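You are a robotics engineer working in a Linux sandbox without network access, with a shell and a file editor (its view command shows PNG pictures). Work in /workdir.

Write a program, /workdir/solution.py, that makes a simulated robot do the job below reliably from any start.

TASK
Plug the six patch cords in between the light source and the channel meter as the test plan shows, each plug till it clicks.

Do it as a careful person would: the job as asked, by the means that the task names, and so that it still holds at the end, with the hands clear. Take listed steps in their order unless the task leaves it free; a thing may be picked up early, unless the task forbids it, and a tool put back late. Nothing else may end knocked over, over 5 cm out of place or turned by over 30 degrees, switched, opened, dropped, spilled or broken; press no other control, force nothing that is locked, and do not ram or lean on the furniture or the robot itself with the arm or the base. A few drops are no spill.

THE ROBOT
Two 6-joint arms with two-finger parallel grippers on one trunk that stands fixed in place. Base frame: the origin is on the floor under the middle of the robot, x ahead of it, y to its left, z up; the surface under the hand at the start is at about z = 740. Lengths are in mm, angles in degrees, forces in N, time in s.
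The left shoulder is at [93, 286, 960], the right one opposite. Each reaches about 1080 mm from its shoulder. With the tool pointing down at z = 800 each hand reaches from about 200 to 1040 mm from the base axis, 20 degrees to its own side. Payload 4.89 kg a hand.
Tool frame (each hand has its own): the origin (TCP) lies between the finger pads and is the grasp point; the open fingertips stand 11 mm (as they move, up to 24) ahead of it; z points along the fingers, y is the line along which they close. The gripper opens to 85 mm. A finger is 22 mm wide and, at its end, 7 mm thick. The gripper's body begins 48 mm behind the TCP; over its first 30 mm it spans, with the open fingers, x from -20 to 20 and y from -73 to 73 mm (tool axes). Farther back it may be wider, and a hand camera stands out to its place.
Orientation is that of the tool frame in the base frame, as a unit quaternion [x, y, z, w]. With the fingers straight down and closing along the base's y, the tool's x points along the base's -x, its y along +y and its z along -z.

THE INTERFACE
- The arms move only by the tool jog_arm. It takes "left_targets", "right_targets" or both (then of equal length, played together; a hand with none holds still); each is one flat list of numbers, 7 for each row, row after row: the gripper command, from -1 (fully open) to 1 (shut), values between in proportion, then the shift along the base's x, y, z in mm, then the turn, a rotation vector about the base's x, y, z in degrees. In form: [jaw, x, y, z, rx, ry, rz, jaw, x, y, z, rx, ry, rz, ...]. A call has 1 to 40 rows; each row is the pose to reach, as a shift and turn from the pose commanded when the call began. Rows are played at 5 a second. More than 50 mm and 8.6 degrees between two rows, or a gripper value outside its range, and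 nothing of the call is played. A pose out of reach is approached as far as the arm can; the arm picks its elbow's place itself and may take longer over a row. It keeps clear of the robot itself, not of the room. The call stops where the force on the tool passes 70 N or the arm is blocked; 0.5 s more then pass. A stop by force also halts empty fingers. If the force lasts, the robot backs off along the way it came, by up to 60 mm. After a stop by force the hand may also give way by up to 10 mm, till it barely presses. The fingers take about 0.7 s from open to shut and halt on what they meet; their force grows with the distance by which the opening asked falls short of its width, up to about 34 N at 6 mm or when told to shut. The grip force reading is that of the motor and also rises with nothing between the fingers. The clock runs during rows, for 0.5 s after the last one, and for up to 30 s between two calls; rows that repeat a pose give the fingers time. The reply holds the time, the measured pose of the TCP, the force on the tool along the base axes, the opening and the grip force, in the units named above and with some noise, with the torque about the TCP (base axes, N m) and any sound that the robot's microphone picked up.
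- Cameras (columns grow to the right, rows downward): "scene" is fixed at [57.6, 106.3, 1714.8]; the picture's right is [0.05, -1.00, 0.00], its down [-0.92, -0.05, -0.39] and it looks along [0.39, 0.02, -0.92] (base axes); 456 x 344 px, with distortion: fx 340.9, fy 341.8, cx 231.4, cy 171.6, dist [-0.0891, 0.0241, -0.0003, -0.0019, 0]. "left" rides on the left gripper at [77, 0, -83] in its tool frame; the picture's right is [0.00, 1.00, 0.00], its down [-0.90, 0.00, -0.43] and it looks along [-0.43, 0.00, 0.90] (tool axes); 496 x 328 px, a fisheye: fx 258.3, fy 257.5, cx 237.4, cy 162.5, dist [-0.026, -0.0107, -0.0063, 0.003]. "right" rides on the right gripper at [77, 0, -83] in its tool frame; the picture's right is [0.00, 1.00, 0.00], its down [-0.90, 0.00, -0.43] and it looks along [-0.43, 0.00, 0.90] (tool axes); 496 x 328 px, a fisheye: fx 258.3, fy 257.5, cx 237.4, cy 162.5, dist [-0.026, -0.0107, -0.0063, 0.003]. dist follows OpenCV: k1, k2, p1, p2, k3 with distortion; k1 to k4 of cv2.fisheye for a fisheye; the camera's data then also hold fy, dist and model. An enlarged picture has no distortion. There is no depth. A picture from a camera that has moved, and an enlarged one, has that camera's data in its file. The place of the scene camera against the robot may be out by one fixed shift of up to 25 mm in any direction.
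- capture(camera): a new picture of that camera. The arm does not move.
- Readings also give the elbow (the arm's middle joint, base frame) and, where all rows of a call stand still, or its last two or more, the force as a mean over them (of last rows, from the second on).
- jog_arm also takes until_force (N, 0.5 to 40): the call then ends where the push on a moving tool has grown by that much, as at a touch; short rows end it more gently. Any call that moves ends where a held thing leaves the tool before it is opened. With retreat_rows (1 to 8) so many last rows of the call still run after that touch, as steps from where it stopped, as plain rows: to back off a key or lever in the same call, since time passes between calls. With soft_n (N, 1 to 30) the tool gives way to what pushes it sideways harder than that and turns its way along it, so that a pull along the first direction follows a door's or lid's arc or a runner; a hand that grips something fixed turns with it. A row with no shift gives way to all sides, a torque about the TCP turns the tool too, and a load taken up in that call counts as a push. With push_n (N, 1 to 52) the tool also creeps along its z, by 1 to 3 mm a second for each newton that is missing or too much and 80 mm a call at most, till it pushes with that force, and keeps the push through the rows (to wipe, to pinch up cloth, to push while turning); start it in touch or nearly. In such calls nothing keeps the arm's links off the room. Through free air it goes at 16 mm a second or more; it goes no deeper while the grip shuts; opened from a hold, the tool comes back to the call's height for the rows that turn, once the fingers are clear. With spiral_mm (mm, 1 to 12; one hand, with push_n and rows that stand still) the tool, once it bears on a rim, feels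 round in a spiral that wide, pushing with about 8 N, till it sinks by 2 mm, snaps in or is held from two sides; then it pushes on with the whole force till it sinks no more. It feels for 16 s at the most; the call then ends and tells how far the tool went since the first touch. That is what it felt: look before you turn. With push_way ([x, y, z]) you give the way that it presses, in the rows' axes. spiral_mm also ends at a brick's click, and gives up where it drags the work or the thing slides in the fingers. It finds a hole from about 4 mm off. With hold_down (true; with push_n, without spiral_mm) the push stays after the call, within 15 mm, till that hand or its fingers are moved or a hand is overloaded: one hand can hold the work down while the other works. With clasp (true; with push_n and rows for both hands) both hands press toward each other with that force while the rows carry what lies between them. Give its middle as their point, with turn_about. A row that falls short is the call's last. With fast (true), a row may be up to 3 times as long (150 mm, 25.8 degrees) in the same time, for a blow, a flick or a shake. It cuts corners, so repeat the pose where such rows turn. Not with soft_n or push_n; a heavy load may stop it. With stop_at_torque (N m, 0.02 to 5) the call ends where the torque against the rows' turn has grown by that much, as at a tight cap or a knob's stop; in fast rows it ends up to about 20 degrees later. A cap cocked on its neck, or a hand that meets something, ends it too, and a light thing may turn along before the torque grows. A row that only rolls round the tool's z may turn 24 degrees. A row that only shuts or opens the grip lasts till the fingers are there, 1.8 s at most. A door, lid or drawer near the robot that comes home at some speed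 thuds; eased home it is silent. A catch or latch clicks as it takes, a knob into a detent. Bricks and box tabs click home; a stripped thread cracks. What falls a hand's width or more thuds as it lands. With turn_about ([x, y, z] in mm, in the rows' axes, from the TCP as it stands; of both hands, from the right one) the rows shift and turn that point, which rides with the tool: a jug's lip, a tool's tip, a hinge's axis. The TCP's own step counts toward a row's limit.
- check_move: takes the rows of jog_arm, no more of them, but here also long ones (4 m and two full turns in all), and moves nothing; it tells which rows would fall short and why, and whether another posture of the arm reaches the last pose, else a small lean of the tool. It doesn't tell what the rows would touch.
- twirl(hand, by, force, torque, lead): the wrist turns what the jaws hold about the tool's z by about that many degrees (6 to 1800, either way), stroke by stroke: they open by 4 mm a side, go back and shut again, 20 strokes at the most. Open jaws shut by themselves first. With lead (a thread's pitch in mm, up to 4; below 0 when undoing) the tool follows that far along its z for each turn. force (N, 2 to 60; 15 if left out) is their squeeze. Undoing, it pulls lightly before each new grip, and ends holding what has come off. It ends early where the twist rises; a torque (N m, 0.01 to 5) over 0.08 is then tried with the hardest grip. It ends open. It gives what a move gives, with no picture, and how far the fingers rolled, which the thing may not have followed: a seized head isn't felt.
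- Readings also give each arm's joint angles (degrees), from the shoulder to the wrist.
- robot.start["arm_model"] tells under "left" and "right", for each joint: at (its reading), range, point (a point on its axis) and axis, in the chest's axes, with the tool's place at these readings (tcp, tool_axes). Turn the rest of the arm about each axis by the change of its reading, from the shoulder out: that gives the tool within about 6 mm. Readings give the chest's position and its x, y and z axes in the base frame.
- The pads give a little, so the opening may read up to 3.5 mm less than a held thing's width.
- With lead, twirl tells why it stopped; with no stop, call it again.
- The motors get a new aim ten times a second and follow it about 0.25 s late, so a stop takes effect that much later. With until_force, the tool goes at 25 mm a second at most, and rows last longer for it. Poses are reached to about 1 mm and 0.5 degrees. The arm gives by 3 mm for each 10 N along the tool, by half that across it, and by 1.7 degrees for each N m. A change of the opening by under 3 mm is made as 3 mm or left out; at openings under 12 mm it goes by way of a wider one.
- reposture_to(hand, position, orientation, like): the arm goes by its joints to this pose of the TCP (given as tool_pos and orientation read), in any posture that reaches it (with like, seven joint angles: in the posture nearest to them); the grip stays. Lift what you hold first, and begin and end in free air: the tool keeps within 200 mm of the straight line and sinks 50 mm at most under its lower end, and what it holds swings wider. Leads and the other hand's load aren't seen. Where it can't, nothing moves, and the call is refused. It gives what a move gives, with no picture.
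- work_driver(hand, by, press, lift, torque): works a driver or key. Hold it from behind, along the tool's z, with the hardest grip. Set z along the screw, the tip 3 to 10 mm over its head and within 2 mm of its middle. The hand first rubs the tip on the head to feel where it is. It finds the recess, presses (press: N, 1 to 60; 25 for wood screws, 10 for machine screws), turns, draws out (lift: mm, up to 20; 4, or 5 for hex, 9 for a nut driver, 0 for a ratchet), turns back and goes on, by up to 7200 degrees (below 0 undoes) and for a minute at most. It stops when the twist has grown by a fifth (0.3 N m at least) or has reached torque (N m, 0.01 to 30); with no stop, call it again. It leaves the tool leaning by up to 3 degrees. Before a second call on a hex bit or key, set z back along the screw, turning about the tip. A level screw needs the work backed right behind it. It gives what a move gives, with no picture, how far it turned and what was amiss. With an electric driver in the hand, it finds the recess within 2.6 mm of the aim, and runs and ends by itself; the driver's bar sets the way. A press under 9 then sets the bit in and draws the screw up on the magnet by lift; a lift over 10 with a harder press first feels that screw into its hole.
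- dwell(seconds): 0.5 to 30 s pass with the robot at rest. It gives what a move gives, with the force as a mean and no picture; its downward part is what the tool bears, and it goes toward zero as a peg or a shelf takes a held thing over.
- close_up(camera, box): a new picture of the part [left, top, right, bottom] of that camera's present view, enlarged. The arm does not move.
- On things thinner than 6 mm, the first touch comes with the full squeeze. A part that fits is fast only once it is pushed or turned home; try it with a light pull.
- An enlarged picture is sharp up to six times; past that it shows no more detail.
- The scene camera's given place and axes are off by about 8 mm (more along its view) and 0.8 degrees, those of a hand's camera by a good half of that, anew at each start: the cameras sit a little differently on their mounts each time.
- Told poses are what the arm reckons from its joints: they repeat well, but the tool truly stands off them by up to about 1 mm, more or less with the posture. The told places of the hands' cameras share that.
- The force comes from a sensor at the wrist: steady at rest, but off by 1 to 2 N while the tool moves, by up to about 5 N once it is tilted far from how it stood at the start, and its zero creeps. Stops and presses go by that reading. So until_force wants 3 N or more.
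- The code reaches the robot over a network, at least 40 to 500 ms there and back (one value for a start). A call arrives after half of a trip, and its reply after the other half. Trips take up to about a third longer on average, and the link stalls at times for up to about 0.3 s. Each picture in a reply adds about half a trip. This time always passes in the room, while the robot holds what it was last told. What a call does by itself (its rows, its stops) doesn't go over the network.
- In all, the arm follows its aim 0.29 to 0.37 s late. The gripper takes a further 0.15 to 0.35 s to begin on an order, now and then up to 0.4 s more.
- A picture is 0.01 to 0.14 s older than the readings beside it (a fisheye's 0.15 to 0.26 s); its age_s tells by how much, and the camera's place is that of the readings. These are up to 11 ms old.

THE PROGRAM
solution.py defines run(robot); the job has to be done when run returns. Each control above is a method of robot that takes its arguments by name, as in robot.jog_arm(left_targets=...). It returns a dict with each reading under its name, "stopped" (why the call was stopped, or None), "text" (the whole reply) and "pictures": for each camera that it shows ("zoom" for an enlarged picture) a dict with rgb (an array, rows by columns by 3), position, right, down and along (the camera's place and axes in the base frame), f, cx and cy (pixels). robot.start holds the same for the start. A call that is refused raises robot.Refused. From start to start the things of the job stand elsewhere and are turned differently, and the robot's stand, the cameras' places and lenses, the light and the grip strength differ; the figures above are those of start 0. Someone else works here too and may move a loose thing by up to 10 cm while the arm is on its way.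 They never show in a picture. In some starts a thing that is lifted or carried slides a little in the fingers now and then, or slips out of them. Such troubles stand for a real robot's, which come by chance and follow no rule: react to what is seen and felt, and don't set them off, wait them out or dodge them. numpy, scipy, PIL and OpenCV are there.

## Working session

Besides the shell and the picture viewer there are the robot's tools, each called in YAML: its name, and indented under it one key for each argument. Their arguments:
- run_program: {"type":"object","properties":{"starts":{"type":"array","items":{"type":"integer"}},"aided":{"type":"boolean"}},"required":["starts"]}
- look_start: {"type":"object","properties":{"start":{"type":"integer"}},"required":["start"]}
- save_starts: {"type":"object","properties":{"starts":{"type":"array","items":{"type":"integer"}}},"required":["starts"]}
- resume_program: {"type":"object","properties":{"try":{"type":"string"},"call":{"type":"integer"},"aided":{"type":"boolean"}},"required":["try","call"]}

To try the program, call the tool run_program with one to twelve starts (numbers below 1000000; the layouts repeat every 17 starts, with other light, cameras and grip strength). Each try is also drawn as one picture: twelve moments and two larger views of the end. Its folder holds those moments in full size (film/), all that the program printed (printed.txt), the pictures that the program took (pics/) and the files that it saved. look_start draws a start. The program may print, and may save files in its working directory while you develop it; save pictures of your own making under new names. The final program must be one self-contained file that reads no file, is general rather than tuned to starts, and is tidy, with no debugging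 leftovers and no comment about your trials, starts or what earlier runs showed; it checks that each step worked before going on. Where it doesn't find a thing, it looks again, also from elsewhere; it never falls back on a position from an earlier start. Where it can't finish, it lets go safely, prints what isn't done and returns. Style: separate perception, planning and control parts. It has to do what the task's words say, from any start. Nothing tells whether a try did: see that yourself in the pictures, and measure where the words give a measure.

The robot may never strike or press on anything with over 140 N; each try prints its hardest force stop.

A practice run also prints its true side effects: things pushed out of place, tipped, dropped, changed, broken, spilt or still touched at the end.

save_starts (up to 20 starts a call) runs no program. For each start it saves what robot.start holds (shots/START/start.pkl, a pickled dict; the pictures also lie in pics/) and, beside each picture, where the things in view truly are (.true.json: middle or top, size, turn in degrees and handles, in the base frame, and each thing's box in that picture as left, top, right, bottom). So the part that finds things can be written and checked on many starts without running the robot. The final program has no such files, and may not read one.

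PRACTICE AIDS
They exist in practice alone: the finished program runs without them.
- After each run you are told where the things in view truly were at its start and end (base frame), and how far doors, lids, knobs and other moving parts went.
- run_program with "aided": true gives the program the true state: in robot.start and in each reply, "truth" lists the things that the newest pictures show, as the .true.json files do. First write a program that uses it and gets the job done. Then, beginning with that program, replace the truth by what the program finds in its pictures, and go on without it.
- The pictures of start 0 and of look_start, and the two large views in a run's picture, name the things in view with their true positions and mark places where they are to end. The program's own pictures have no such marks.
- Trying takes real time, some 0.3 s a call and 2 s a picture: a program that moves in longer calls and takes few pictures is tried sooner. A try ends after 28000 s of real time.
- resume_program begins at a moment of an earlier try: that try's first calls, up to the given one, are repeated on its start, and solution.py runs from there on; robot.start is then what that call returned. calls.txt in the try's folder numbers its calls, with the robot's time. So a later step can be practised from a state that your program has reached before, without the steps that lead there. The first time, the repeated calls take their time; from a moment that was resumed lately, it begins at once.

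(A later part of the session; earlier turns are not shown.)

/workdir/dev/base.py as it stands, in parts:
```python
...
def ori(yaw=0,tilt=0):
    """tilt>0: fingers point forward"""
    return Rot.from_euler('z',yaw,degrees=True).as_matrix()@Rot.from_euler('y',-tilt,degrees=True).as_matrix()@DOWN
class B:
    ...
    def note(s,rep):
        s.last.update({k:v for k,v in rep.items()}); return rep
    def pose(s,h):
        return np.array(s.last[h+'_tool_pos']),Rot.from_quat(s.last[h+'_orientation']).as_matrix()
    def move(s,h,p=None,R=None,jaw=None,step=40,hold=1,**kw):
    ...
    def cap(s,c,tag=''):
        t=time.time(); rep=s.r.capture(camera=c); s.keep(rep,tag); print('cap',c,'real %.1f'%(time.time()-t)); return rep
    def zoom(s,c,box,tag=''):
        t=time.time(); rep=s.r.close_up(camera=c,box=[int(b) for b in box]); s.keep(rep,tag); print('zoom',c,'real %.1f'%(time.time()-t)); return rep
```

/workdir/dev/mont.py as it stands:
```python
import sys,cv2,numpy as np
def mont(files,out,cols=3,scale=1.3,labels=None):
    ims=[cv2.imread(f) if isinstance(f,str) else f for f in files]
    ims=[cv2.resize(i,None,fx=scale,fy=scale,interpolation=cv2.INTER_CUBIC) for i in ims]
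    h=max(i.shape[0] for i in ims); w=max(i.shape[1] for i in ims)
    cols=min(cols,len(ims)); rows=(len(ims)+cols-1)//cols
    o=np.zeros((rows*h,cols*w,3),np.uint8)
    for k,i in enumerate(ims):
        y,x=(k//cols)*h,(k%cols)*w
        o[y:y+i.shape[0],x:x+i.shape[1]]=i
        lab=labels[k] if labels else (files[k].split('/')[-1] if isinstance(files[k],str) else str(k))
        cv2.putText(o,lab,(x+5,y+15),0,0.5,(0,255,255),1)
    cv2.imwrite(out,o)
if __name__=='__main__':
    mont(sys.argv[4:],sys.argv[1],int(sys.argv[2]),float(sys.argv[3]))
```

View /workdir/v/a.png

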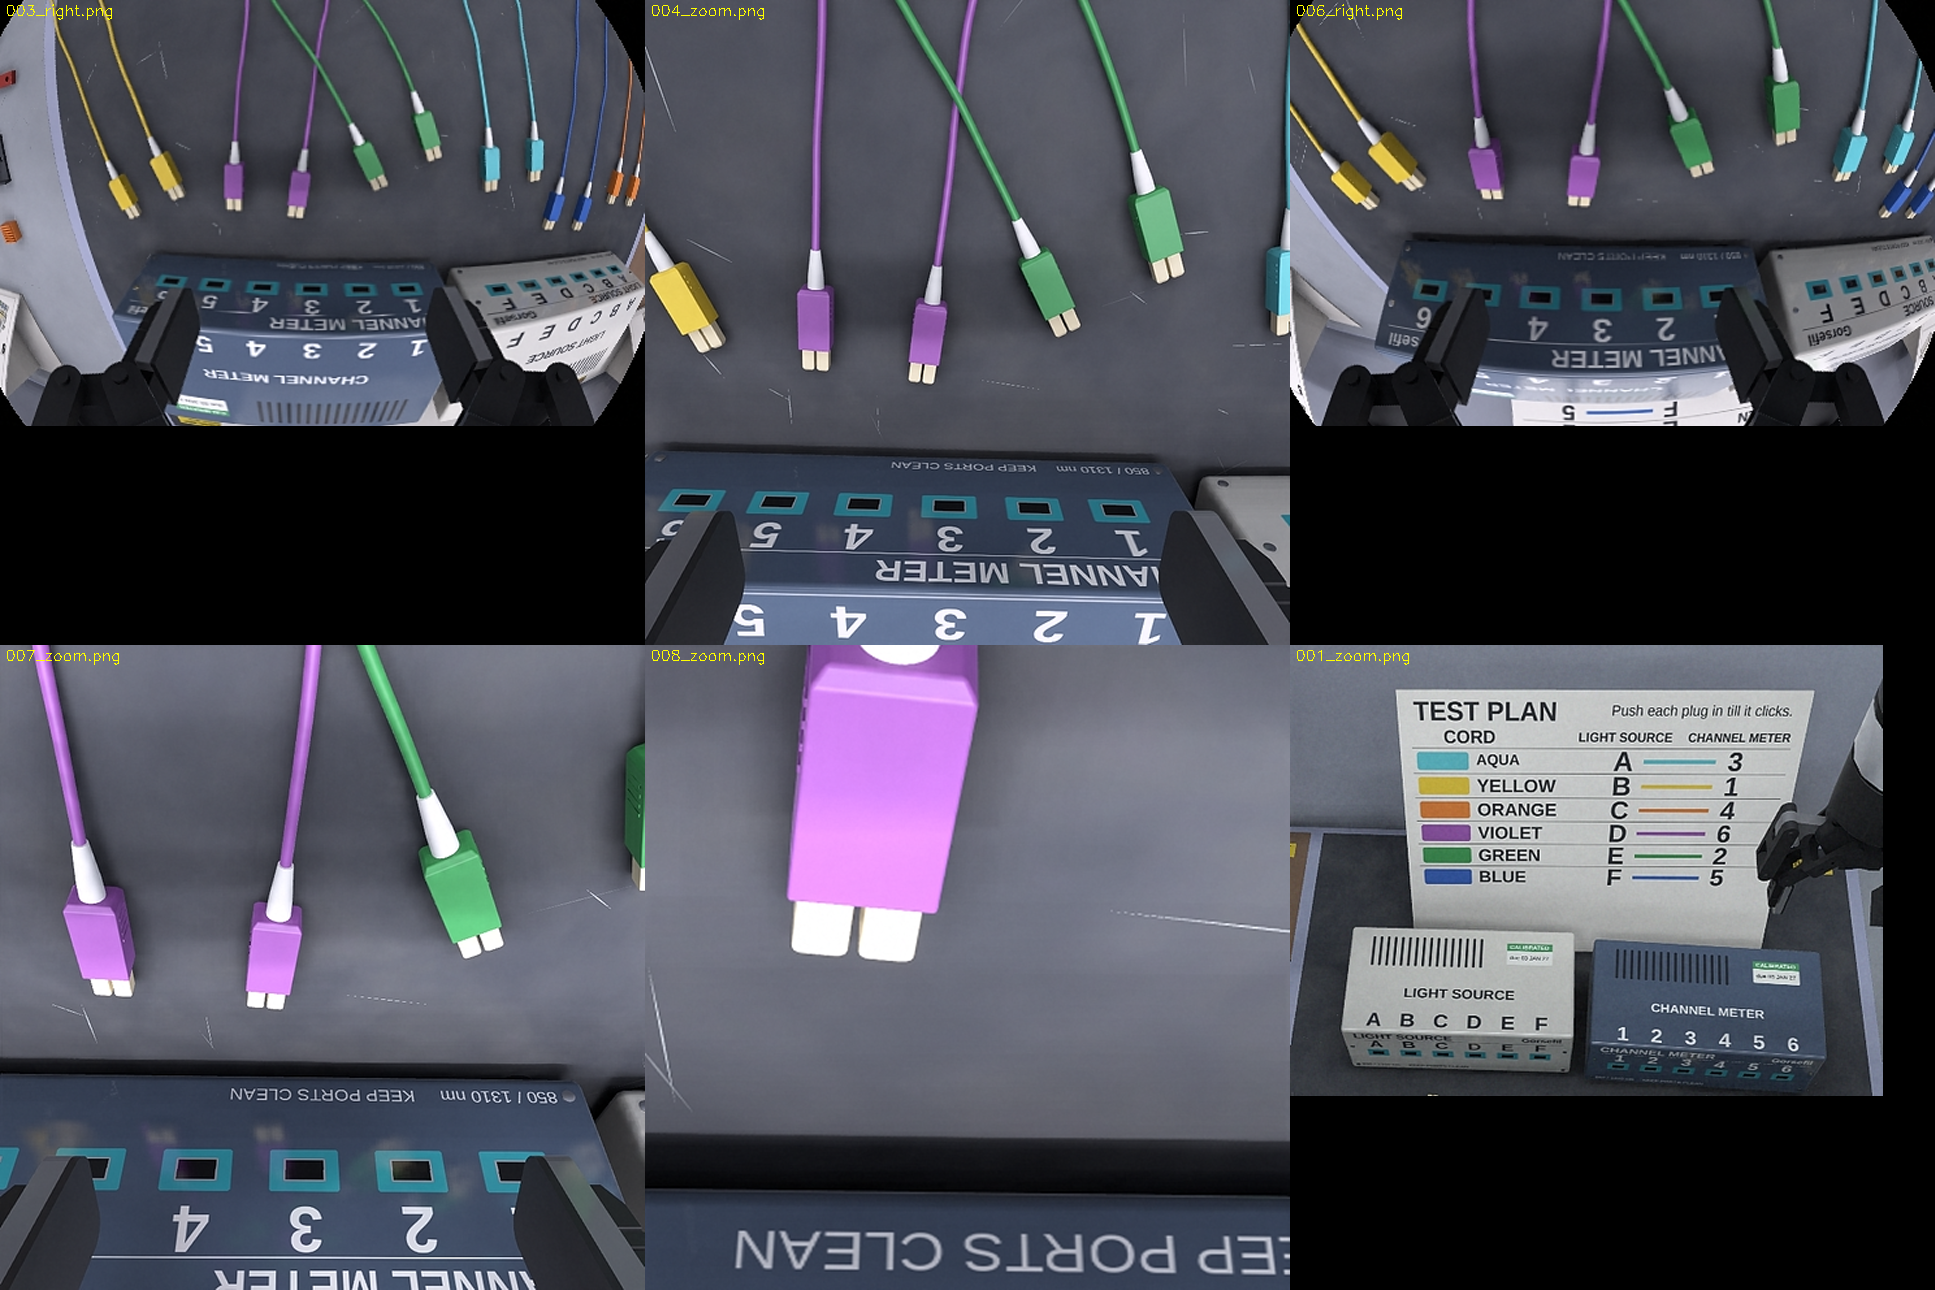

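View /workdir/v/b.png

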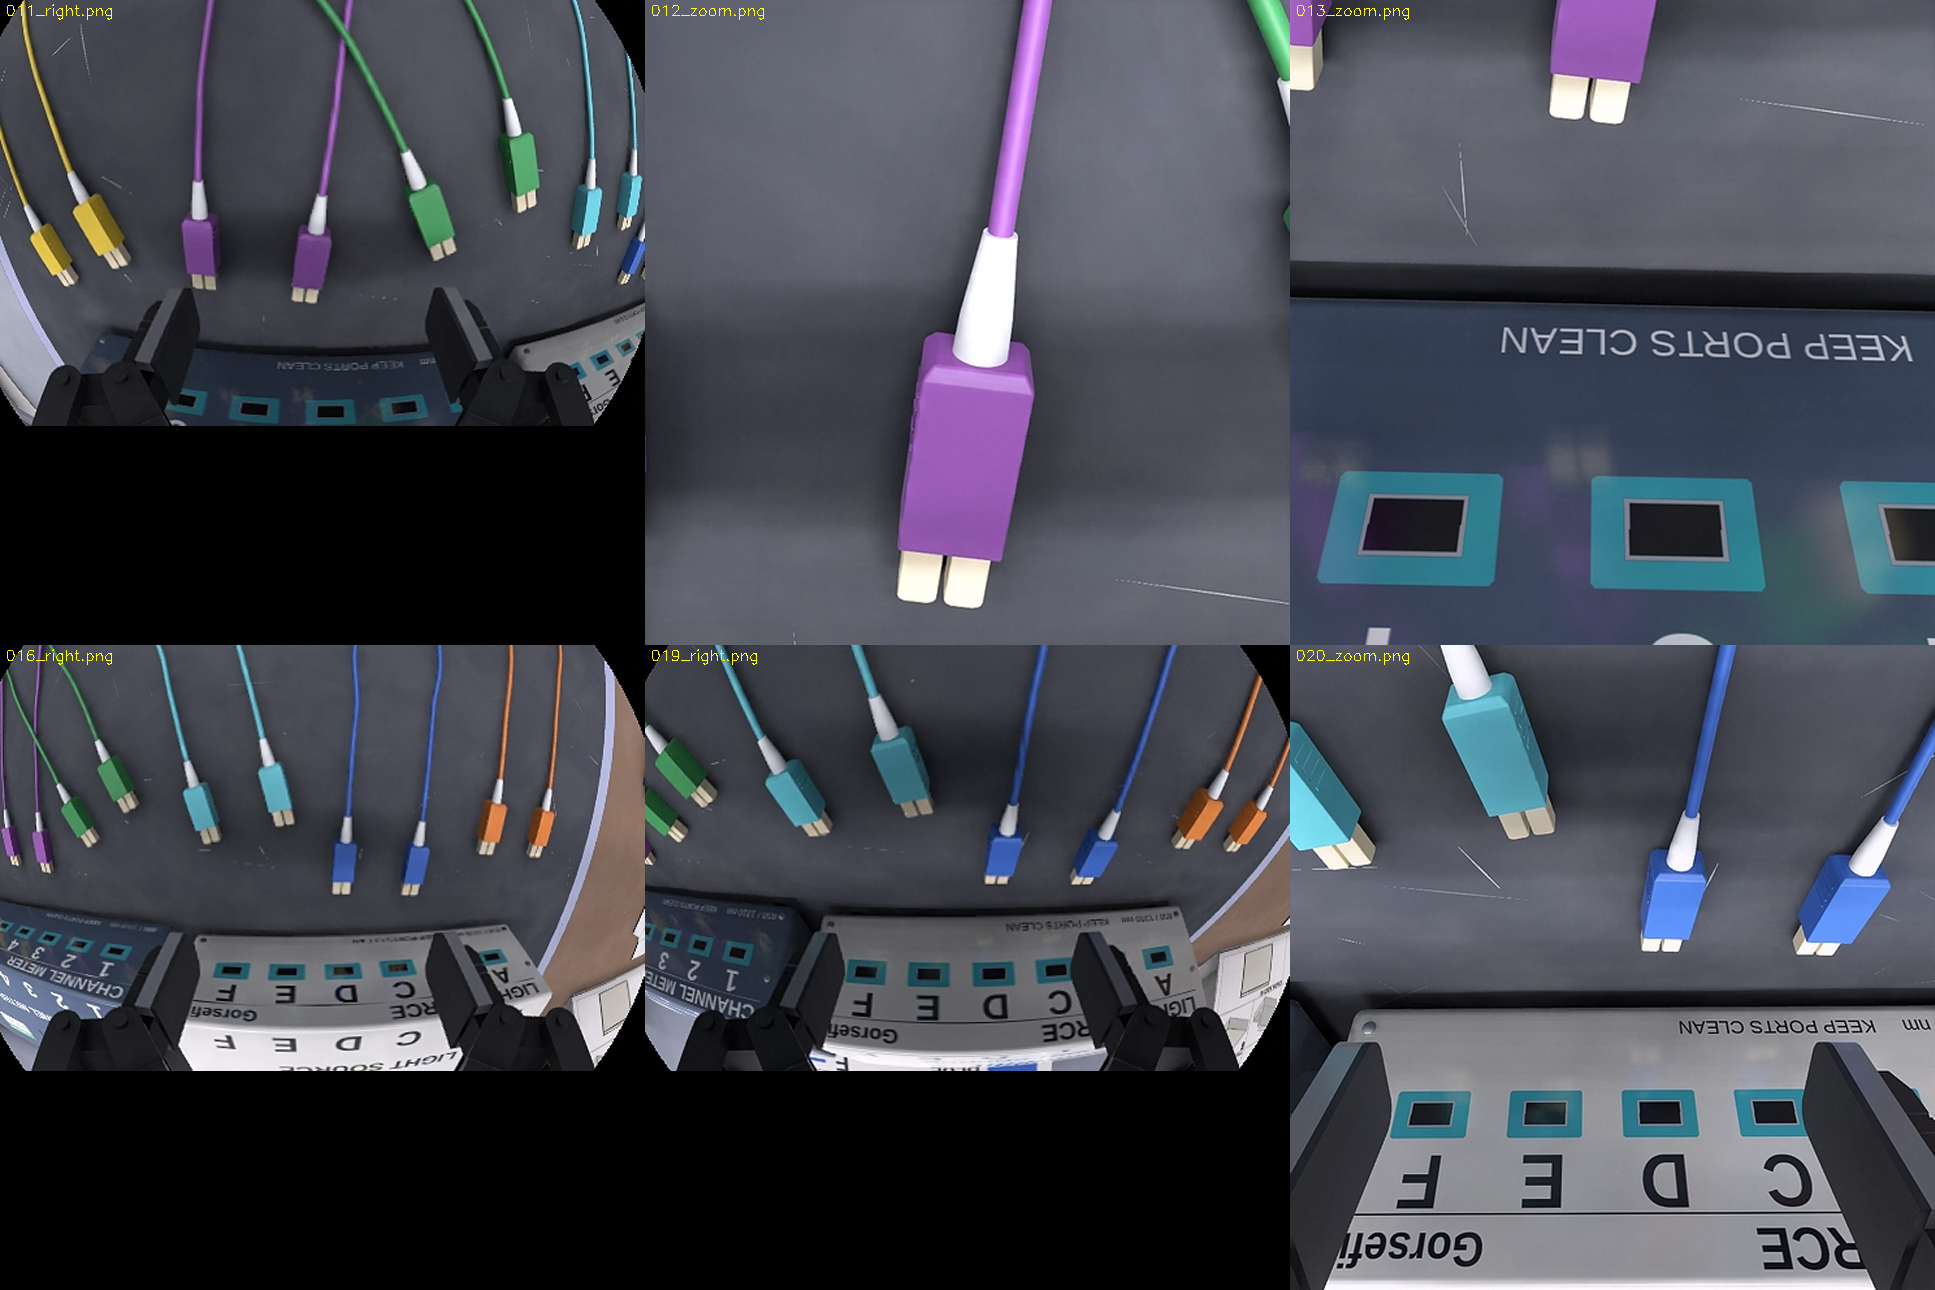

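```bash
cd /workdir; cat > dev/cam.py <<'EOF'
import numpy as np, cv2, json, pickle
from scipy.spatial.transform import Rotation as Rot
np.set_printoptions(precision=2,suppress=True,linewidth=200)
class Cam:
    def __init__(s,d):
        s.rgb=d.get('rgb'); s.p=np.array(d['position'],float)
        R=np.array([d['right'],d['down'],d['along']],float).T
        u,_,v=np.linalg.svd(R); s.R=u@v
        s.f=d['f']; s.fy=d.get('fy',d['f']); s.cx=d['cx']; s.cy=d['cy']; s.model=d.get('model'); s.dist=np.array(d.get('dist',[0]*5),float)
    def proj(s,P):
        P=np.asarray(P,float); c=(P-s.p)@s.R
        if s.model=='fisheye':
            r=np.hypot(c[...,0],c[...,1])+1e-12; t=np.arctan2(r,c[...,2]); k=s.dist; t2=t*t
            td=t*(1+t2*(k[0]+t2*(k[1]+t2*(k[2]+t2*k[3])))); x=c[...,0]/r*td; y=c[...,1]/r*td
        else:
            x=c[...,0]/c[...,2]; y=c[...,1]/c[...,2]
            if s.model=='radial':
                k=s.dist; r2=x*x+y*y; g=1+r2*(k[0]+r2*(k[1]+r2*k[4]))
                x,y=x*g+2*k[2]*x*y+k[3]*(r2+2*x*x), y*g+k[2]*(r2+2*y*y)+2*k[3]*x*y
        return np.stack([s.f*x+s.cx,s.fy*y+s.cy],-1)
    def ray(s,uv):
        uv=np.asarray(uv,float); x=(uv[...,0]-s.cx)/s.f; y=(uv[...,1]-s.cy)/s.fy
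        if s.model=='fisheye':
            td=np.hypot(x,y)+1e-12; t=td.copy(); k=s.dist
            for _ in range(12):
                t2=t*t; t=td/(1+t2*(k[0]+t2*(k[1]+t2*(k[2]+t2*k[3]))))
            c=np.stack([x/td*np.sin(t),y/td*np.sin(t),np.cos(t)],-1)
        else:
            c=np.stack([x,y,np.ones_like(x)],-1); c/=np.linalg.norm(c,axis=-1,keepdims=True)
        return c@s.R.T
    def hit(s,uv,p0,n):
        d=s.ray(uv); t=((np.asarray(p0)-s.p)@n)/(d@np.asarray(n,float)); return s.p+d*t[...,None]
    def ortho(s,o,a,b,w,h,res):
        i,j=np.meshgrid(np.arange(w),np.arange(h))
        P=np.asarray(o,float)+res*(i[...,None]*np.asarray(a,float)+j[...,None]*np.asarray(b,float))
        uv=s.proj(P).astype(np.float32)
        return cv2.remap(s.rgb,uv[...,0],uv[...,1],cv2.INTER_CUBIC)
def load(path):
    d=json.load(open(path+'.json')); d['rgb']=cv2.imread(path+'.png')[...,::-1].copy(); return Cam(d)
def tri(obs):
    A=np.zeros((3,3)); b=np.zeros(3)
    for c,uv in obs:
        d=c.ray(uv); M=np.eye(3)-np.outer(d,d); A+=M; b+=M@c.p
    P=np.linalg.solve(A,b); return P,[c.proj(P)-uv for c,uv in obs]
def save(path,rgb,s=1):
    if s!=1: rgb=cv2.resize(rgb,None,fx=s,fy=s,interpolation=cv2.INTER_CUBIC)
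    cv2.imwrite(path,rgb[...,::-1] if rgb.ndim==3 else rgb)
EOF
cat > /tmp/t.py <<'EOF'
import sys; sys.path.insert(0,'/workdir/dev')
from cam import *
P='runs/003_start0/pics/'
def holes(c):
    hsv=cv2.cvtColor(c.rgb,cv2.COLOR_RGB2HSV)
    m=((hsv[...,0]>85)&(hsv[...,0]<100)&(hsv[...,1]>100)&(hsv[...,2]>70)).astype(np.uint8)
    cs,h=cv2.findContours(m,cv2.RETR_CCOMP,cv2.CHAIN_APPROX_NONE)
    out=[]
    for k,cc in enumerate(cs):
        if h[0][k][3]>=0 and cv2.contourArea(cc)>40:
            M=cv2.moments(cc); out.append((M['m10']/M['m00'],M['m01']/M['m00']))
    return np.array(sorted(out))
C={n:load(P+n) for n in ['004_zoom','007_zoom','013_zoom','020_zoom','003_right','006_right','011_right','016_right','019_right','012_zoom','008_zoom']}
H={n:holes(c) for n,c in C.items()}
for n in H: print(n,H[n].tolist())
print(tri([(C['004_zoom'],H['004_zoom'][3]),(C['007_zoom'],H['007_zoom'][1]),(C['013_zoom'],H['013_zoom'][1])]))
print(tri([(C['004_zoom'],H['004_zoom'][2]),(C['007_zoom'],H['007_zoom'][0]),(C['013_zoom'],H['013_zoom'][0])]))
EOF
python3 /tmp/t.py
```

```text
004_zoom [[36.1833626244874, 384.1997656707674], [102.15261044176707, 385.54331612162935], [168.24199288256227, 387.3576512455516], [233.359649122807, 388.6146198830409], [298.8884997081144, 390.5143023934617], [364.01465201465203, 392.1043956043956]]
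007_zoom [[315.6251706251706, 403.7089817089817]]
013_zoom [[295.8940619022778, 407.6949660928534]]
020_zoom [[108.11391541609822, 360.5334242837653], [196.18791183821855, 359.7193819586457], [284.01690331304934, 359.54135677259404], [372.3671431813024, 358.6936691626957]]
003_right [[131.48238482384824, 215.68563685636855], [165.02637889688248, 218.31414868105514], [201.57701149425284, 220.49655172413793], [239.28796844181457, 221.94871794871793], [277.1204301075269, 222.04301075268816], [312.5234375, 221.54427083333331], [383.28315412186373, 222.03942652329746]]
006_right [[106.52980132450331, 222.5430463576159], [285.79057591623035, 228.86910994764398], [406.80712788259956, 222.21593291404608], [431.54918032786884, 217.84972677595627]]
011_right [[195.04961832061068, 314.16475826972004], [253.97004461440403, 316.3167622689611], [309.9443284620737, 313.06541405706326], [463.0917874396135, 275.9347826086956]]
016_right [[36.98863636363637, 224.9393939393939], [88.81538461538462, 234.98461538461538], [177.89536621823615, 249.69357249626307], [220.54508196721312, 250.87295081967213], [263.3049095607235, 250.27131782945736], [305.518355359765, 247.70190895741555], [377.77855477855474, 239.4149184149184]]
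019_right [[41.92777777777778, 230.2277777777778], [70.89682539682539, 236.46825396825398], [169.5721649484536, 251.08075601374568], [218.06389530408003, 252.53271747498073], [267.89019607843136, 252.48313725490195], [315.79208754208753, 249.88552188552185], [394.0615384615385, 239.56923076923076]]
012_zoom []
008_zoom []Traceback (most recent call last):
  File "/tmp/t.py", line 16, in <module>
    print(tri([(C['004_zoom'],H['004_zoom'][3]),(C['007_zoom'],H['007_zoom'][1]),(C['013_zoom'],H['013_zoom'][1])]))
                                                               ~~~~~~~~~~~~~^^^
IndexError: index 1 is out of bounds for axis 0 with size 1
```

```bash
cd /workdir; sed -i '/^print(tri/d; /^for n in H/d' /tmp/t.py; cat >> /tmp/t.py <<'EOF'
p3,r=tri([(C['004_zoom'],H['004_zoom'][3]),(C['003_right'],H['003_right'][3]),(C['011_right'],H['011_right'][1]),(C['013_zoom'],H['013_zoom'][0])]); print(p3,r)
p2,r=tri([(C['004_zoom'],H['004_zoom'][4]),(C['007_zoom'],H['007_zoom'][0]),(C['011_right'],H['011_right'][2])]); print(p2,r)
p1,r=tri([(C['004_zoom'],H['004_zoom'][5]),(C['016_right'],H['016_right'][1]),(C['019_right'],H['019_right'][1])]); print(p1,r)
pF,r=tri([(C['020_zoom'],H['020_zoom'][0]),(C['016_right'],H['016_right'][2]),(C['003_right'],H['003_right'][6]),(C['011_right'],H['011_right'][3])]); print(pF,r)
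print(C['004_zoom'].hit(H['004_zoom'],p3,[0,0,1]))
print(C['020_zoom'].hit(H['020_zoom'],pF,[0,0,1]))
q=C['004_zoom'].hit(H['004_zoom'],p3,[0,0,1]); a=q[0]-q[5]; a/=np.linalg.norm(a)
o=p3-a*110+np.array([0,0,60])
im=C['007_zoom'].ortho(o,a,[0,0,-1],1200,550,0.2)
im2=C['004_zoom'].ortho(o,a,[0,0,-1],1200,550,0.2)
save('v/a.png',np.vstack([im,im2]))
o=p3-a*20+np.array([0,0,15])
im=C['013_zoom'].ortho(o,a,[0,0,-1],800,600,0.05)
top=C['012_zoom'].ortho([500,-53,751],[0,-1,0],[-1,0,0],400,600,0.1)
top2=C['012_zoom'].ortho([500,-53,748],[0,-1,0],[-1,0,0],400,600,0.1)
save('v/b.png',np.hstack([im,top,top2]))
EOF
python3 /tmp/t.py
```

```text
[537.97 -57.93 790.95] [array([-0.23, -0.3 ]), array([0.3 , 0.14]), array([0.11, 0.28]), array([-1.31, -1.13])]
[540.87 -21.1  789.38] [array([0.21, 0.2 ]), array([-1.28,  0.22]), array([ 0.7 , -0.38])]
[538.49  13.76 791.52] [array([-0.81, -2.27]), array([-0.76,  0.35]), array([1.24, 0.85])]
[534.71 102.88 799.16] [array([-2.47,  9.75]), array([-0.87, -2.85]), array([ 8.23, -5.36]), array([-10.5 ,   6.32])]
[[ 535.26 -165.98  790.95]
 [ 536.14 -129.92  790.95]
 [ 537.35  -93.68  790.95]
 [ 538.18  -57.8   790.95]
 [ 539.46  -21.55  790.95]
 [ 540.52   14.64  790.95]]
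[[523.83 106.18 799.16]
 [523.03 138.17 799.16]
 [522.89 169.91 799.16]
 [522.06 201.63 799.16]]
```

View /workdir/v/a.png

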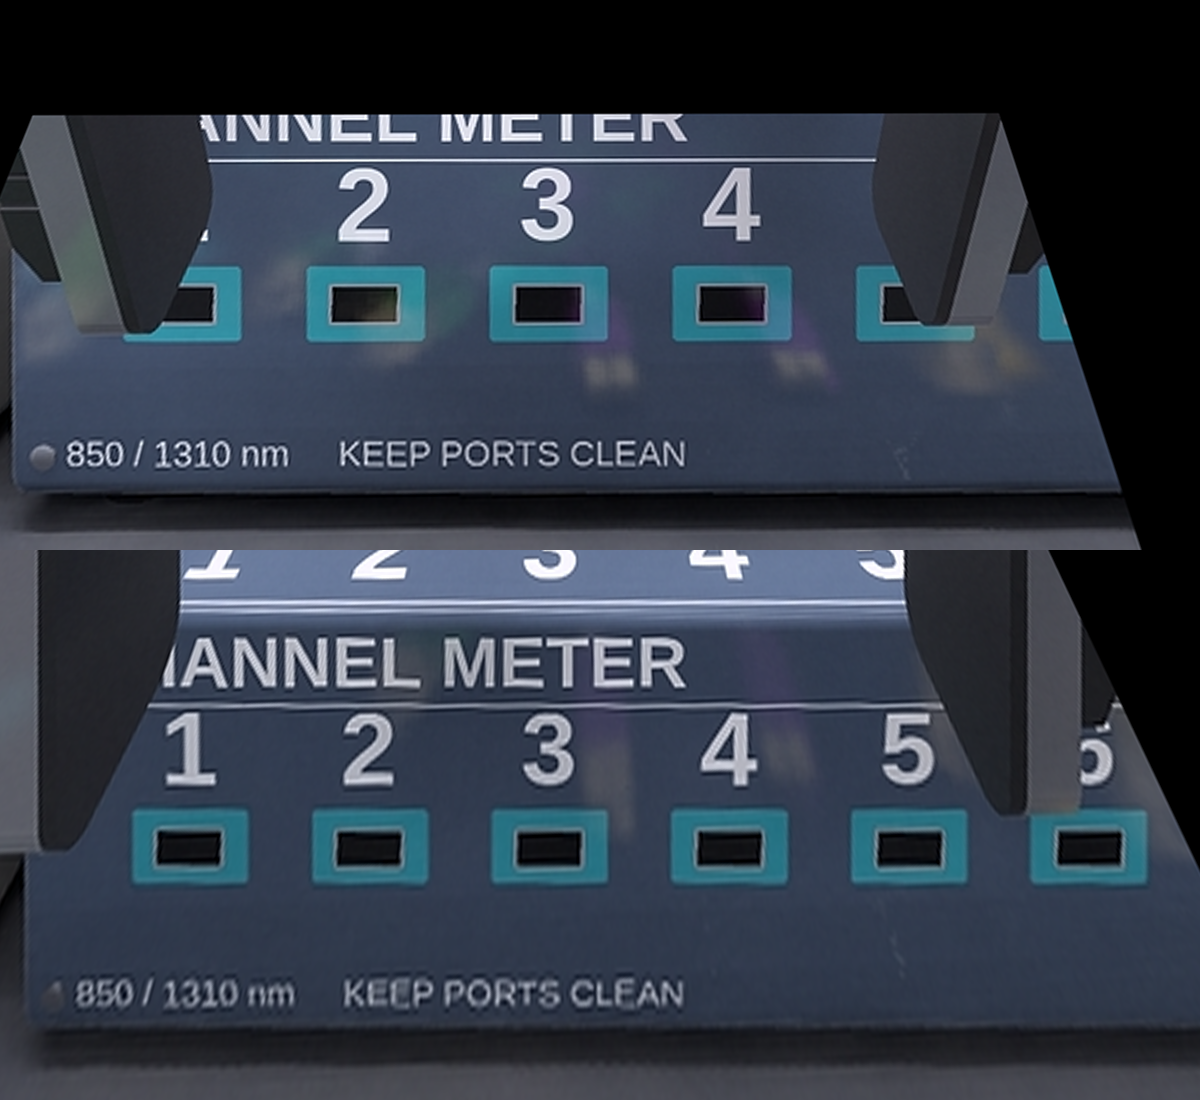

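View /workdir/v/b.png

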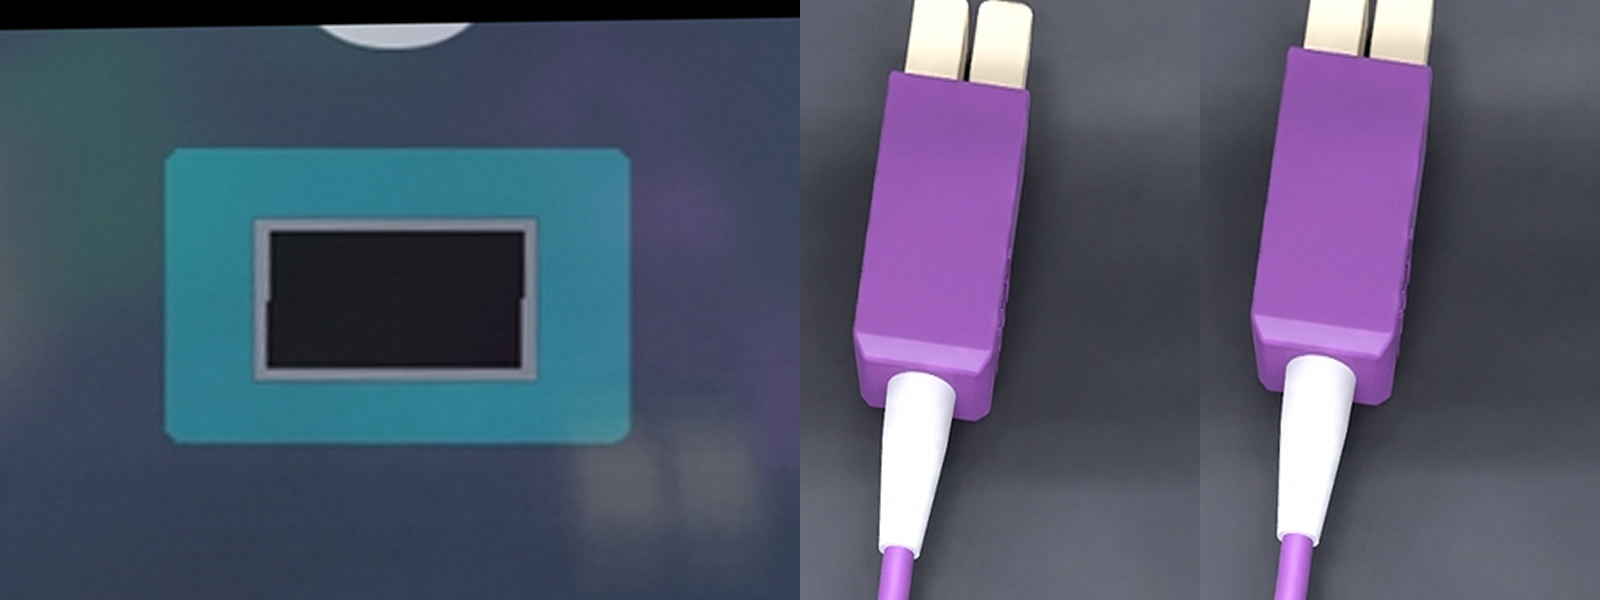

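```bash
cd /workdir && cat > dev/e2.py <<'EOF'
def jw(o): return 1-2*o/85.
def run(robot):
    b=B(robot)
    # touch tests
    b.move('right',[400,-150,800],ori(0,0),jaw=jw(14),hold=3)
    for o,t in [(14,0),(30,0),(14,15),(30,15)]:
        b.move('right',[400,-155,775],ori(0,t),jaw=jw(o),hold=4)
        r=b.move('right',[400,-155,750],until_force=4,step=1.5,hold=0); print('TOUCH',o,t,r['right_tool_pos'],r['right_opening'],r['right_wrist_force'])
        r=b.note(robot.dwell(seconds=0.5)); print(r['right_tool_pos'],r['right_wrist_force'])
    b.move('right',[400,-155,800])
    b.cap('right')
    yaw=-5; T=15
    R=ori(yaw,T); ax=np.array([np.cos(np.radians(yaw)),np.sin(np.radians(yaw)),0])
    g=np.array([461,-117,745.])+ax*1
    tip=g.copy(); tip[2]=740+2.85+1.0
    p=tip-R[:,2]*23.8
    b.move('right',p+[0,0,40],R,jaw=jw(32),hold=2)
    b.cap('right'); b.zoom('right',[170,150,310,290])
    b.move('right',p,step=15,hold=2)
    b.cap('right'); b.zoom('right',[170,150,310,290])
    r=b.move('right',jaw=1,hold=2); print(r['text'])
    b.cap('right'); b.zoom('right',[190,180,285,275])
    b.move('right',p+[0,0,50],step=25)
    r=b.cap('right'); b.zoom('right',[190,180,285,275])
    # side camera
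    Rl=Rot.from_euler('z',-90,degrees=True).as_matrix()@ori(0,45)
    b.move('left',[450,200,950],Rl)
    b.move('left',[450,30,860],Rl)
    b.cap('left')
    S=np.array([535.3,-166,790.5]); ys=-1.7; a=np.array([np.cos(np.radians(ys)),np.sin(np.radians(ys)),0])
    R2=ori(ys,T); off=R.T@(g+ax*26+[0,0,0.5]-p)
    q=S-a*25-R2@off
    b.move('right',q,R2,hold=2)
    b.cap('right'); b.zoom('right',[190,180,285,275]); b.cap('left')
    q=S-a*3-R2@off
    b.move('right',q,R2,hold=2,step=10)
    b.cap('right'); b.zoom('right',[190,180,285,275]); b.cap('left'); r=b.zoom('left',[180,120,300,240]); print(r['truth'])
    for k in range(8):
        r=b.move('right',b.pose('right')[0]+a*2.5,hold=2); print(r['text'].split('\n')[-1],r['right_ft_torque'],[x for x in r.keys() if 'sound' in x])
        if r['right_wrist_force'][0]<-25: break
    print(r['text'])
    b.cap('right'); b.zoom('right',[190,180,285,275]); b.cap('left'); r=b.zoom('left',[180,120,300,240]); print(r['truth'])
    b.cap('scene')
EOF
cat dev/base.py dev/e2.py > solution.py
```

```text
(no output)
```

run_program:
  starts: [0]
  aided: true

```text
start 0: the program ran to its end; ended at 54 s after 52 calls; force stops 0; side effects: ft purple cord b is still touched; picture: runs/004_start0/film.png
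truly, at the start (base frame, mm): orange patch cord middle [318.0, 304.0, 742.0]; orange plug middle [455.0, 322.0, 745.0], turned -93.0 degrees; orange plug middle [452.0, 274.0, 745.0], turned -93.0 degrees; blue patch cord middle [347.0, 202.0, 742.0]; blue plug middle [484.0, 220.0, 745.0], turned -93.0 degrees; blue plug middle [481.0, 172.0, 745.0], turned -93.0 degrees; teal patch cord middle [306.0, 76.0, 742.0]; teal plug middle [433.0, 129.0, 745.0], turned -77.0 degrees; teal plug middle [444.0, 82.0, 745.0], turned -77.0 degrees; green patch cord middle [315.0, -65.0, 742.0]; green plug middle [421.0, 22.0, 745.0], turned -67.0 degrees; green plug middle [446.0, -20.0, 745.0], turned -62.0 degrees; purple patch cord middle [329.0, -77.0, 743.0]; purple plug middle [467.0, -68.0, 745.0], turned -98.0 degrees; purple plug middle [461.0, -117.0, 745.0], turned -95.0 degrees; yellow patch cord middle [333.0, -243.0, 742.0]
truly, at the end (base frame, mm): orange patch cord middle [318.0, 304.0, 742.0]; blue patch cord middle [347.0, 202.0, 742.0]; blue plug middle [481.0, 172.0, 745.0], turned -93.0 degrees; teal patch cord middle [306.0, 76.0, 742.0]; teal plug middle [433.0, 129.0, 745.0], turned -77.0 degrees; teal plug middle [444.0, 82.0, 745.0], turned -77.0 degrees; green patch cord middle [315.0, -65.0, 742.0]; green plug middle [421.0, 22.0, 745.0], turned -67.0 degrees; green plug middle [446.0, -20.0, 746.0], turned -62.0 degrees; purple patch cord middle [362.0, -120.0, 751.0]; purple plug middle [467.0, -68.0, 745.0], turned -98.0 degrees; purple plug middle [516.0, -166.0, 790.0], turned -91.0 degrees; yellow patch cord middle [333.0, -243.0, 742.0]; yellow plug middle [452.0, -173.0, 745.0], turned -70.0 degrees; yellow plug middle [469.0, -218.0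, 745.0], turned -70.0 degrees; channel meter middle [608.0, -81.0, 786.0], turned -88.0 degrees
: [318.0, 304.0, 742.0], 'corners': [[223.0, 294.0, 741.0], [427.0, 275.0, 745.0], [430.0, 323.0, 745.0], [224.0, 328.0, 741.0]], 'top_z': 745.0}, {'name': 'orange plug', 'centre': [455.0, 322.0, 745.0], 'size': [14.0, 11.0, 54.0], 'yaw': -93.0, 'tilt': 90, 'foot_top_z': [740.0, 751.0]}, {'name': 'orange plug', 'centre': [452.0, 274.0, 745.0], 'size': [14.0, 11.0, 54.0], 'yaw': -93.0, 'tilt': 90, 'foot_top_z': [740.0, 751.0]}, {'name': 'blue patch cord', 'centre': [347.0, 202.0, 742.0], 'corners': [[250.0, 194.0, 741.0], [456.0, 173.0, 745.0], [459.0, 221.0, 745.0], [254.0, 225.0, 741.0]], 'top_z': 745.0}, {'name': 'blue plug', 'centre': [484.0, 220.0, 745.0], 'size': [14.0, 11.0, 54.0], 'yaw': -93.0, 'tilt': 90, 'foot_top_z': [740.0, 751.0]}, {'name': 'blue plug', 'centre': [481.0, 172.0, 745.0], 'size': [14.0, 11.0, 54.0], 'yaw': -93.0, 'tilt': 90, 'foot_top_z': [740.0, 751.0]}, {'name': 'teal patch cord', 'centre': [306.0, 76.0, 742.0], 'corners': [[210.0, 73.0, 741.0], [215.0, 43.0, 741.0], [419.0, 77.0, 745.0], [409.0, 124.0, 745.0]], 'top_z': 745.0}, {'name': 'teal plug', 'centre': [433.0, 129.0, 745.0], 'size': [14.0, 11.0, 54.0], 'yaw': -77.0, 'tilt': 90, 'foot_top_z': [740.0, 751.0]}, {'name': 'teal plug', 'centre': [444.0, 82.0, 745.0], 'size': [14.0, 11.0, 54.0], 'yaw': -77.0, 'tilt': 90, 'foot_top_z': [740.0, 751.0]}, {'name': 'green patch cord', 'centre': [315.0, -65.0, 742.0], 'corners': [[227.0, -100.0, 741.0], [244.0, -129.0, 741.0], [424.0, -32.0, 746.0], [398.0, 12.0, 745.0]], 'top_z': 746.0}, {'name': 'green plug', 'centre': [421.0, 22.0, 745.0], 'size': [14.0, 11.0, 54.0], 'yaw': -67.0, 'tilt': 90, 'foot_top_z': [740.0, 751.0]}, {'name': 'green plug', 'centre':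 [446.0, -20.0, 746.0], 'size': [14.0, 11.0, 54.0], 'yaw': -62.0, 'tilt': 90, 'foot_top_z': [740.0, 751.0]}, {'name': 'purple patch cord', 'centre': [362.0, -120.0, 751.0], 'corners': [[273.0, -146.0, 742.0], [491.0, -165.0, 788.0], [443.0, -65.0, 745.0], [309.0, -81.0, 743.0]], 'top_z': 788.0}, {'name': 'purple plug', 'centre': [467.0, -68.0, 745.0], 'size': [14.0, 11.0, 54.0], 'yaw': -98.0, 'tilt': 90, 'foot_top_z': [740.0, 751.0]}, {'name': 'purple plug', 'centre': [516.0, -166.0, 790.0], 'size': [14.0, 11.0, 54.0], 'yaw': -91.0, 'tilt': 94, 'foot_top_z': [782.0, 798.0]}, {'name': 'yellow patch cord', 'centre': [333.0, -243.0, 742.0], 'corners': [[238.0, -258.0, 741.0], [254.0, -291.0, 741.0], [446.0, -227.0, 745.0], [429.0, -182.0, 745.0]], 'top_z': 745.0}]
cap scene real 0.6
```

```bash
cd /workdir; grep -v '^left_\|^chest\|^cap\|^zoom' runs/004_start0/printed.txt | cut -c1-220; python3 -c "
import pickle
for e in pickle.load(open('runs/004_start0/log.pkl','rb')):
  for t in e[3] or []:
    if 'plug' not in t['name'] and 'cord' not in t['name']: print(t)
" | sort | uniq; P=runs/004_start0/pics; ls $P/*.png | xargs -n1 basename | tr '\n' ' '
```

```text
move right [ 400. -150.  800.] -> [400.3, -149.7, 800.4] F [1.8, 0.5, 0.9] open 14.4 None [] t 2.9 real 1.7
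move right [ 400. -155.  775.] -> [399.6, -155.6, 775.0] F [0.9, -0.1, 0.3] open 14.4 None [] t 4.7 real 0.9
move right [ 400. -155.  750.] -> [399.6, -155.4, 763.8] F [0.8, 0.8, 0.5] open 14.4 stopped in row 10 (right hand): the force on the tool changed by as much as was asked; the commanded pose now lies on the row's line, a
TOUCH 14 0 [399.6, -155.4, 763.8] 14.4 [0.8, 0.8, 0.5]
[399.6, -155.4, 763.9] [0.4, 0.8, -0.2]
move right [ 400. -155.  775.] -> [400.3, -155.2, 774.6] F [1.0, -0.3, -0.1] open 30.5 None [] t 10.0 real 0.9
move right [ 400. -155.  750.] -> [400.2, -155.3, 763.0] F [1.5, 0.6, 0.3] open 30.5 stopped in row 11 (right hand): the force on the tool changed by as much as was asked; the commanded pose now lies on the row's line, a
TOUCH 30 0 [400.2, -155.3, 763.0] 30.5 [1.5, 0.6, 0.3]
[400.2, -155.3, 763.0] [1.0, 0.3, -0.3]
move right [ 400. -155.  775.] -> [400.1, -154.3, 775.2] F [1.2, -0.5, -0.8] open 14.4 None [] t 15.8 real 1.1
move right [ 400. -155.  750.] -> [400.2, -154.5, 765.7] F [2.4, 0.1, 1.0] open 14.4 stopped in row 9 (right hand): the force on the tool changed by as much as was asked; the commanded pose now lies on the row's line, as
TOUCH 14 15 [400.2, -154.5, 765.7] 14.4 [2.4, 0.1, 1.0]
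[400.1, -154.5, 765.7] [1.8, 0.0, 0.5]
move right [ 400. -155.  775.] -> [400.1, -155.6, 775.0] F [0.8, 0.1, -0.4] open 30.5 None [] t 20.9 real 1.0
move right [ 400. -155.  750.] -> [400.1, -154.8, 765.1] F [1.4, 0.1, 0.9] open 30.5 stopped in row 9 (right hand): the force on the tool changed by as much as was asked; the commanded pose now lies on the row's line, as
TOUCH 30 15 [400.1, -154.8, 765.1] 30.5 [1.4, 0.1, 0.9]
[400.1, -154.8, 765.1] [1.3, -0.2, 0.6]
move right [ 400. -155.  800.] -> [400.4, -155.1, 800.2] F [0.8, 0.4, -1.6] open 30.5 None [] t 25.6 real 0.6
move right [ 455.86 -116.55  806.84] -> [455.9, -116.2, 806.6] F [0.4, -1.1, -0.5] open 30.5 None [] t 27.2 real 0.9
move right [ 455.86 -116.55  766.84] -> [455.3, -117.1, 766.7] F [0.2, 0.6, -0.3] open 30.5 None [] t 29.1 real 1.0
move right [ 455.3 -117.1  766.7] -> [455.3, -117.1, 766.8] F [0.7, 0.6, 0.0] open 13.7 None [] t 31.1 real 1.8
time: 31.1
right_tool_pos: [455.3, -117.1, 766.8]
right_orientation: [0.044, 0.991, -0.005, 0.129]
right_wrist_force: [0.7, 0.6, 0.0]
right_mean force: [0.43, 0.5, -0.12]
right_ft_torque: [-0.07, 0.1, -0.02]
right_opening: 13.7
right_grip_force: 34.2
right_joint angles: [25.5, 26.2, 0.0, 131.5, 170.5, 97.4, 29.8]
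right_elbow: [226.2, -332.8, 1341.0]
right joints allow a turn about the tool's z of: [140.0, -200.0]
move right [ 455.86 -116.55  816.84] -> [456.0, -116.5, 816.7] F [0.7, 0.3, -1.5] open 13.7 None [] t 32.8 real 3.2
move left [450. 200. 950.] -> [449.8, 199.9, 950.2] F [-3.2, -0.7, -0.8] open 85.2 None [] t 36.9 real 3.4
move left [450.  30. 860.] -> [450.0, 29.8, 860.1] F [-2.3, 0.1, -1.5] open 85.2 None [] t 38.9 real 1.9
move right [ 478.17 -164.3   811.84] -> [478.3, -164.3, 812.1] F [1.3, 0.2, -1.1] open 13.7 None [] t 40.5 real 3.4
move right [ 500.16 -164.96  811.84] -> [498.1, -165.2, 811.6] F [-6.2, -1.6, 0.2] open 13.7 None [] t 42.5 real 3.5
[{'name': 'orange patch cord', 'centre': [318.0, 304.0, 742.0], 'corners': [[223.0, 294.0, 741.0], [427.0, 275.0, 745.0], [430.0, 323.0, 745.0], [224.0, 328.0, 741.0]], 'top_z': 745.0}, {'name': 'orange plug', 'centre': 
move right [ 500.6  -165.27  811.6 ] -> [498.3, -165.2, 811.7] F [-14.8, -1.4, 1.9] open 13.7 None [] t 44.3 real 1.4
move right [ 500.8  -165.27  811.7 ] -> [498.4, -165.2, 811.8] F [-21.6, -2.0, 3.3] open 13.7 None [] t 45.6 real 1.8
move right [ 500.9  -165.27  811.8 ] -> [501.2, -165.2, 811.8] F [-19.7, -1.6, 3.2] open 13.7 None [] t 47.0 real 2.4
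move right [ 503.7  -165.27  811.8 ] -> [503.2, -165.0, 811.2] F [-20.0, -2.5, 2.9] open 13.7 None [] t 48.3 real 2.1
move right [ 505.7  -165.07  811.2 ] -> [506.4, -165.8, 811.7] F [-19.5, -0.6, 2.1] open 13.7 None [] t 49.7 real 2.5
move right [ 508.9  -165.87  811.7 ] -> [507.7, -165.6, 811.1] F [-22.8, -1.7, 3.1] open 13.7 None [] t 51.0 real 2.0
move right [ 510.2  -165.67  811.1 ] -> [510.8, -165.4, 811.1] F [-20.0, -2.7, 1.6] open 13.7 None [] t 52.3 real 2.6
move right [ 513.3  -165.47  811.1 ] -> [513.7, -165.8, 811.2] F [-20.0, -3.3, 1.8] open 13.7 None [] t 53.7 real 2.3
time: 53.7
right_tool_pos: [513.7, -165.8, 811.2]
right_orientation: [0.014, 0.992, -0.004, 0.123]
right_wrist_force: [-20.0, -3.3, 1.8]
right_mean force: [-19.67, -2.87, 1.52]
right_ft_torque: [0.06, 0.39, 0.02]
right_opening: 13.7
right_grip_force: 34.3
right_joint angles: [16.5, 20.8, 0.0, 127.9, 162.0, 94.5, 17.6]
right_elbow: [202.9, -371.1, 1357.1]
right joints allow a turn about the tool's z of: [150.0, -190.0]
[{'name': 'orange patch cord', 'centre': [318.0, 304.0, 742.0], 'corners': [[223.0, 294.0, 741.0], [427.0, 275.0, 745.0], [430.0, 323.0, 745.0], [224.0, 328.0, 741.0]], 'top_z': 745.0}, {'name': 'orange plug', 'centre': 
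{'name': 'channel meter', 'centre': [608.0, -81.0, 786.0], 'size': [250.0, 135.0, 92.0], 'yaw': -88.0, 'tilt': 0, 'foot_top_z': [740.0, 832.0]}
000_left.png 000_right.png 000_scene.png 019_right.png 021_right.png 022_zoom.png 025_right.png 026_zoom.png 028_right.png 029_zoom.png 031_right.png 032_zoom.png 036_left.png 038_right.png 039_zoom.png 040_left.png 043_right.png 044_zoom.png 045_left.png 046_zoom.png 057_right.png 058_zoom.png 059_left.png 060_zoom.png 061_scene.png 
```

```bash
cd /workdir; P=runs/004_start0/pics; python3 dev/mont.py v/a.png 4 1 $P/021_right.png $P/025_right.png $P/028_right.png $P/031_right.png $P/022_zoom.png $P/026_zoom.png $P/029_zoom.png $P/032_zoom.png;  python3 dev/mont.py v/b.png 4 1 $P/038_right.png $P/040_left.png $P/045_left.png $P/059_left.png $P/039_zoom.png $P/044_zoom.png $P/046_zoom.png $P/058_zoom.png  $P/060_zoom.png $P/061_scene.png $P/057_right.png
```

```text
(no output)
```

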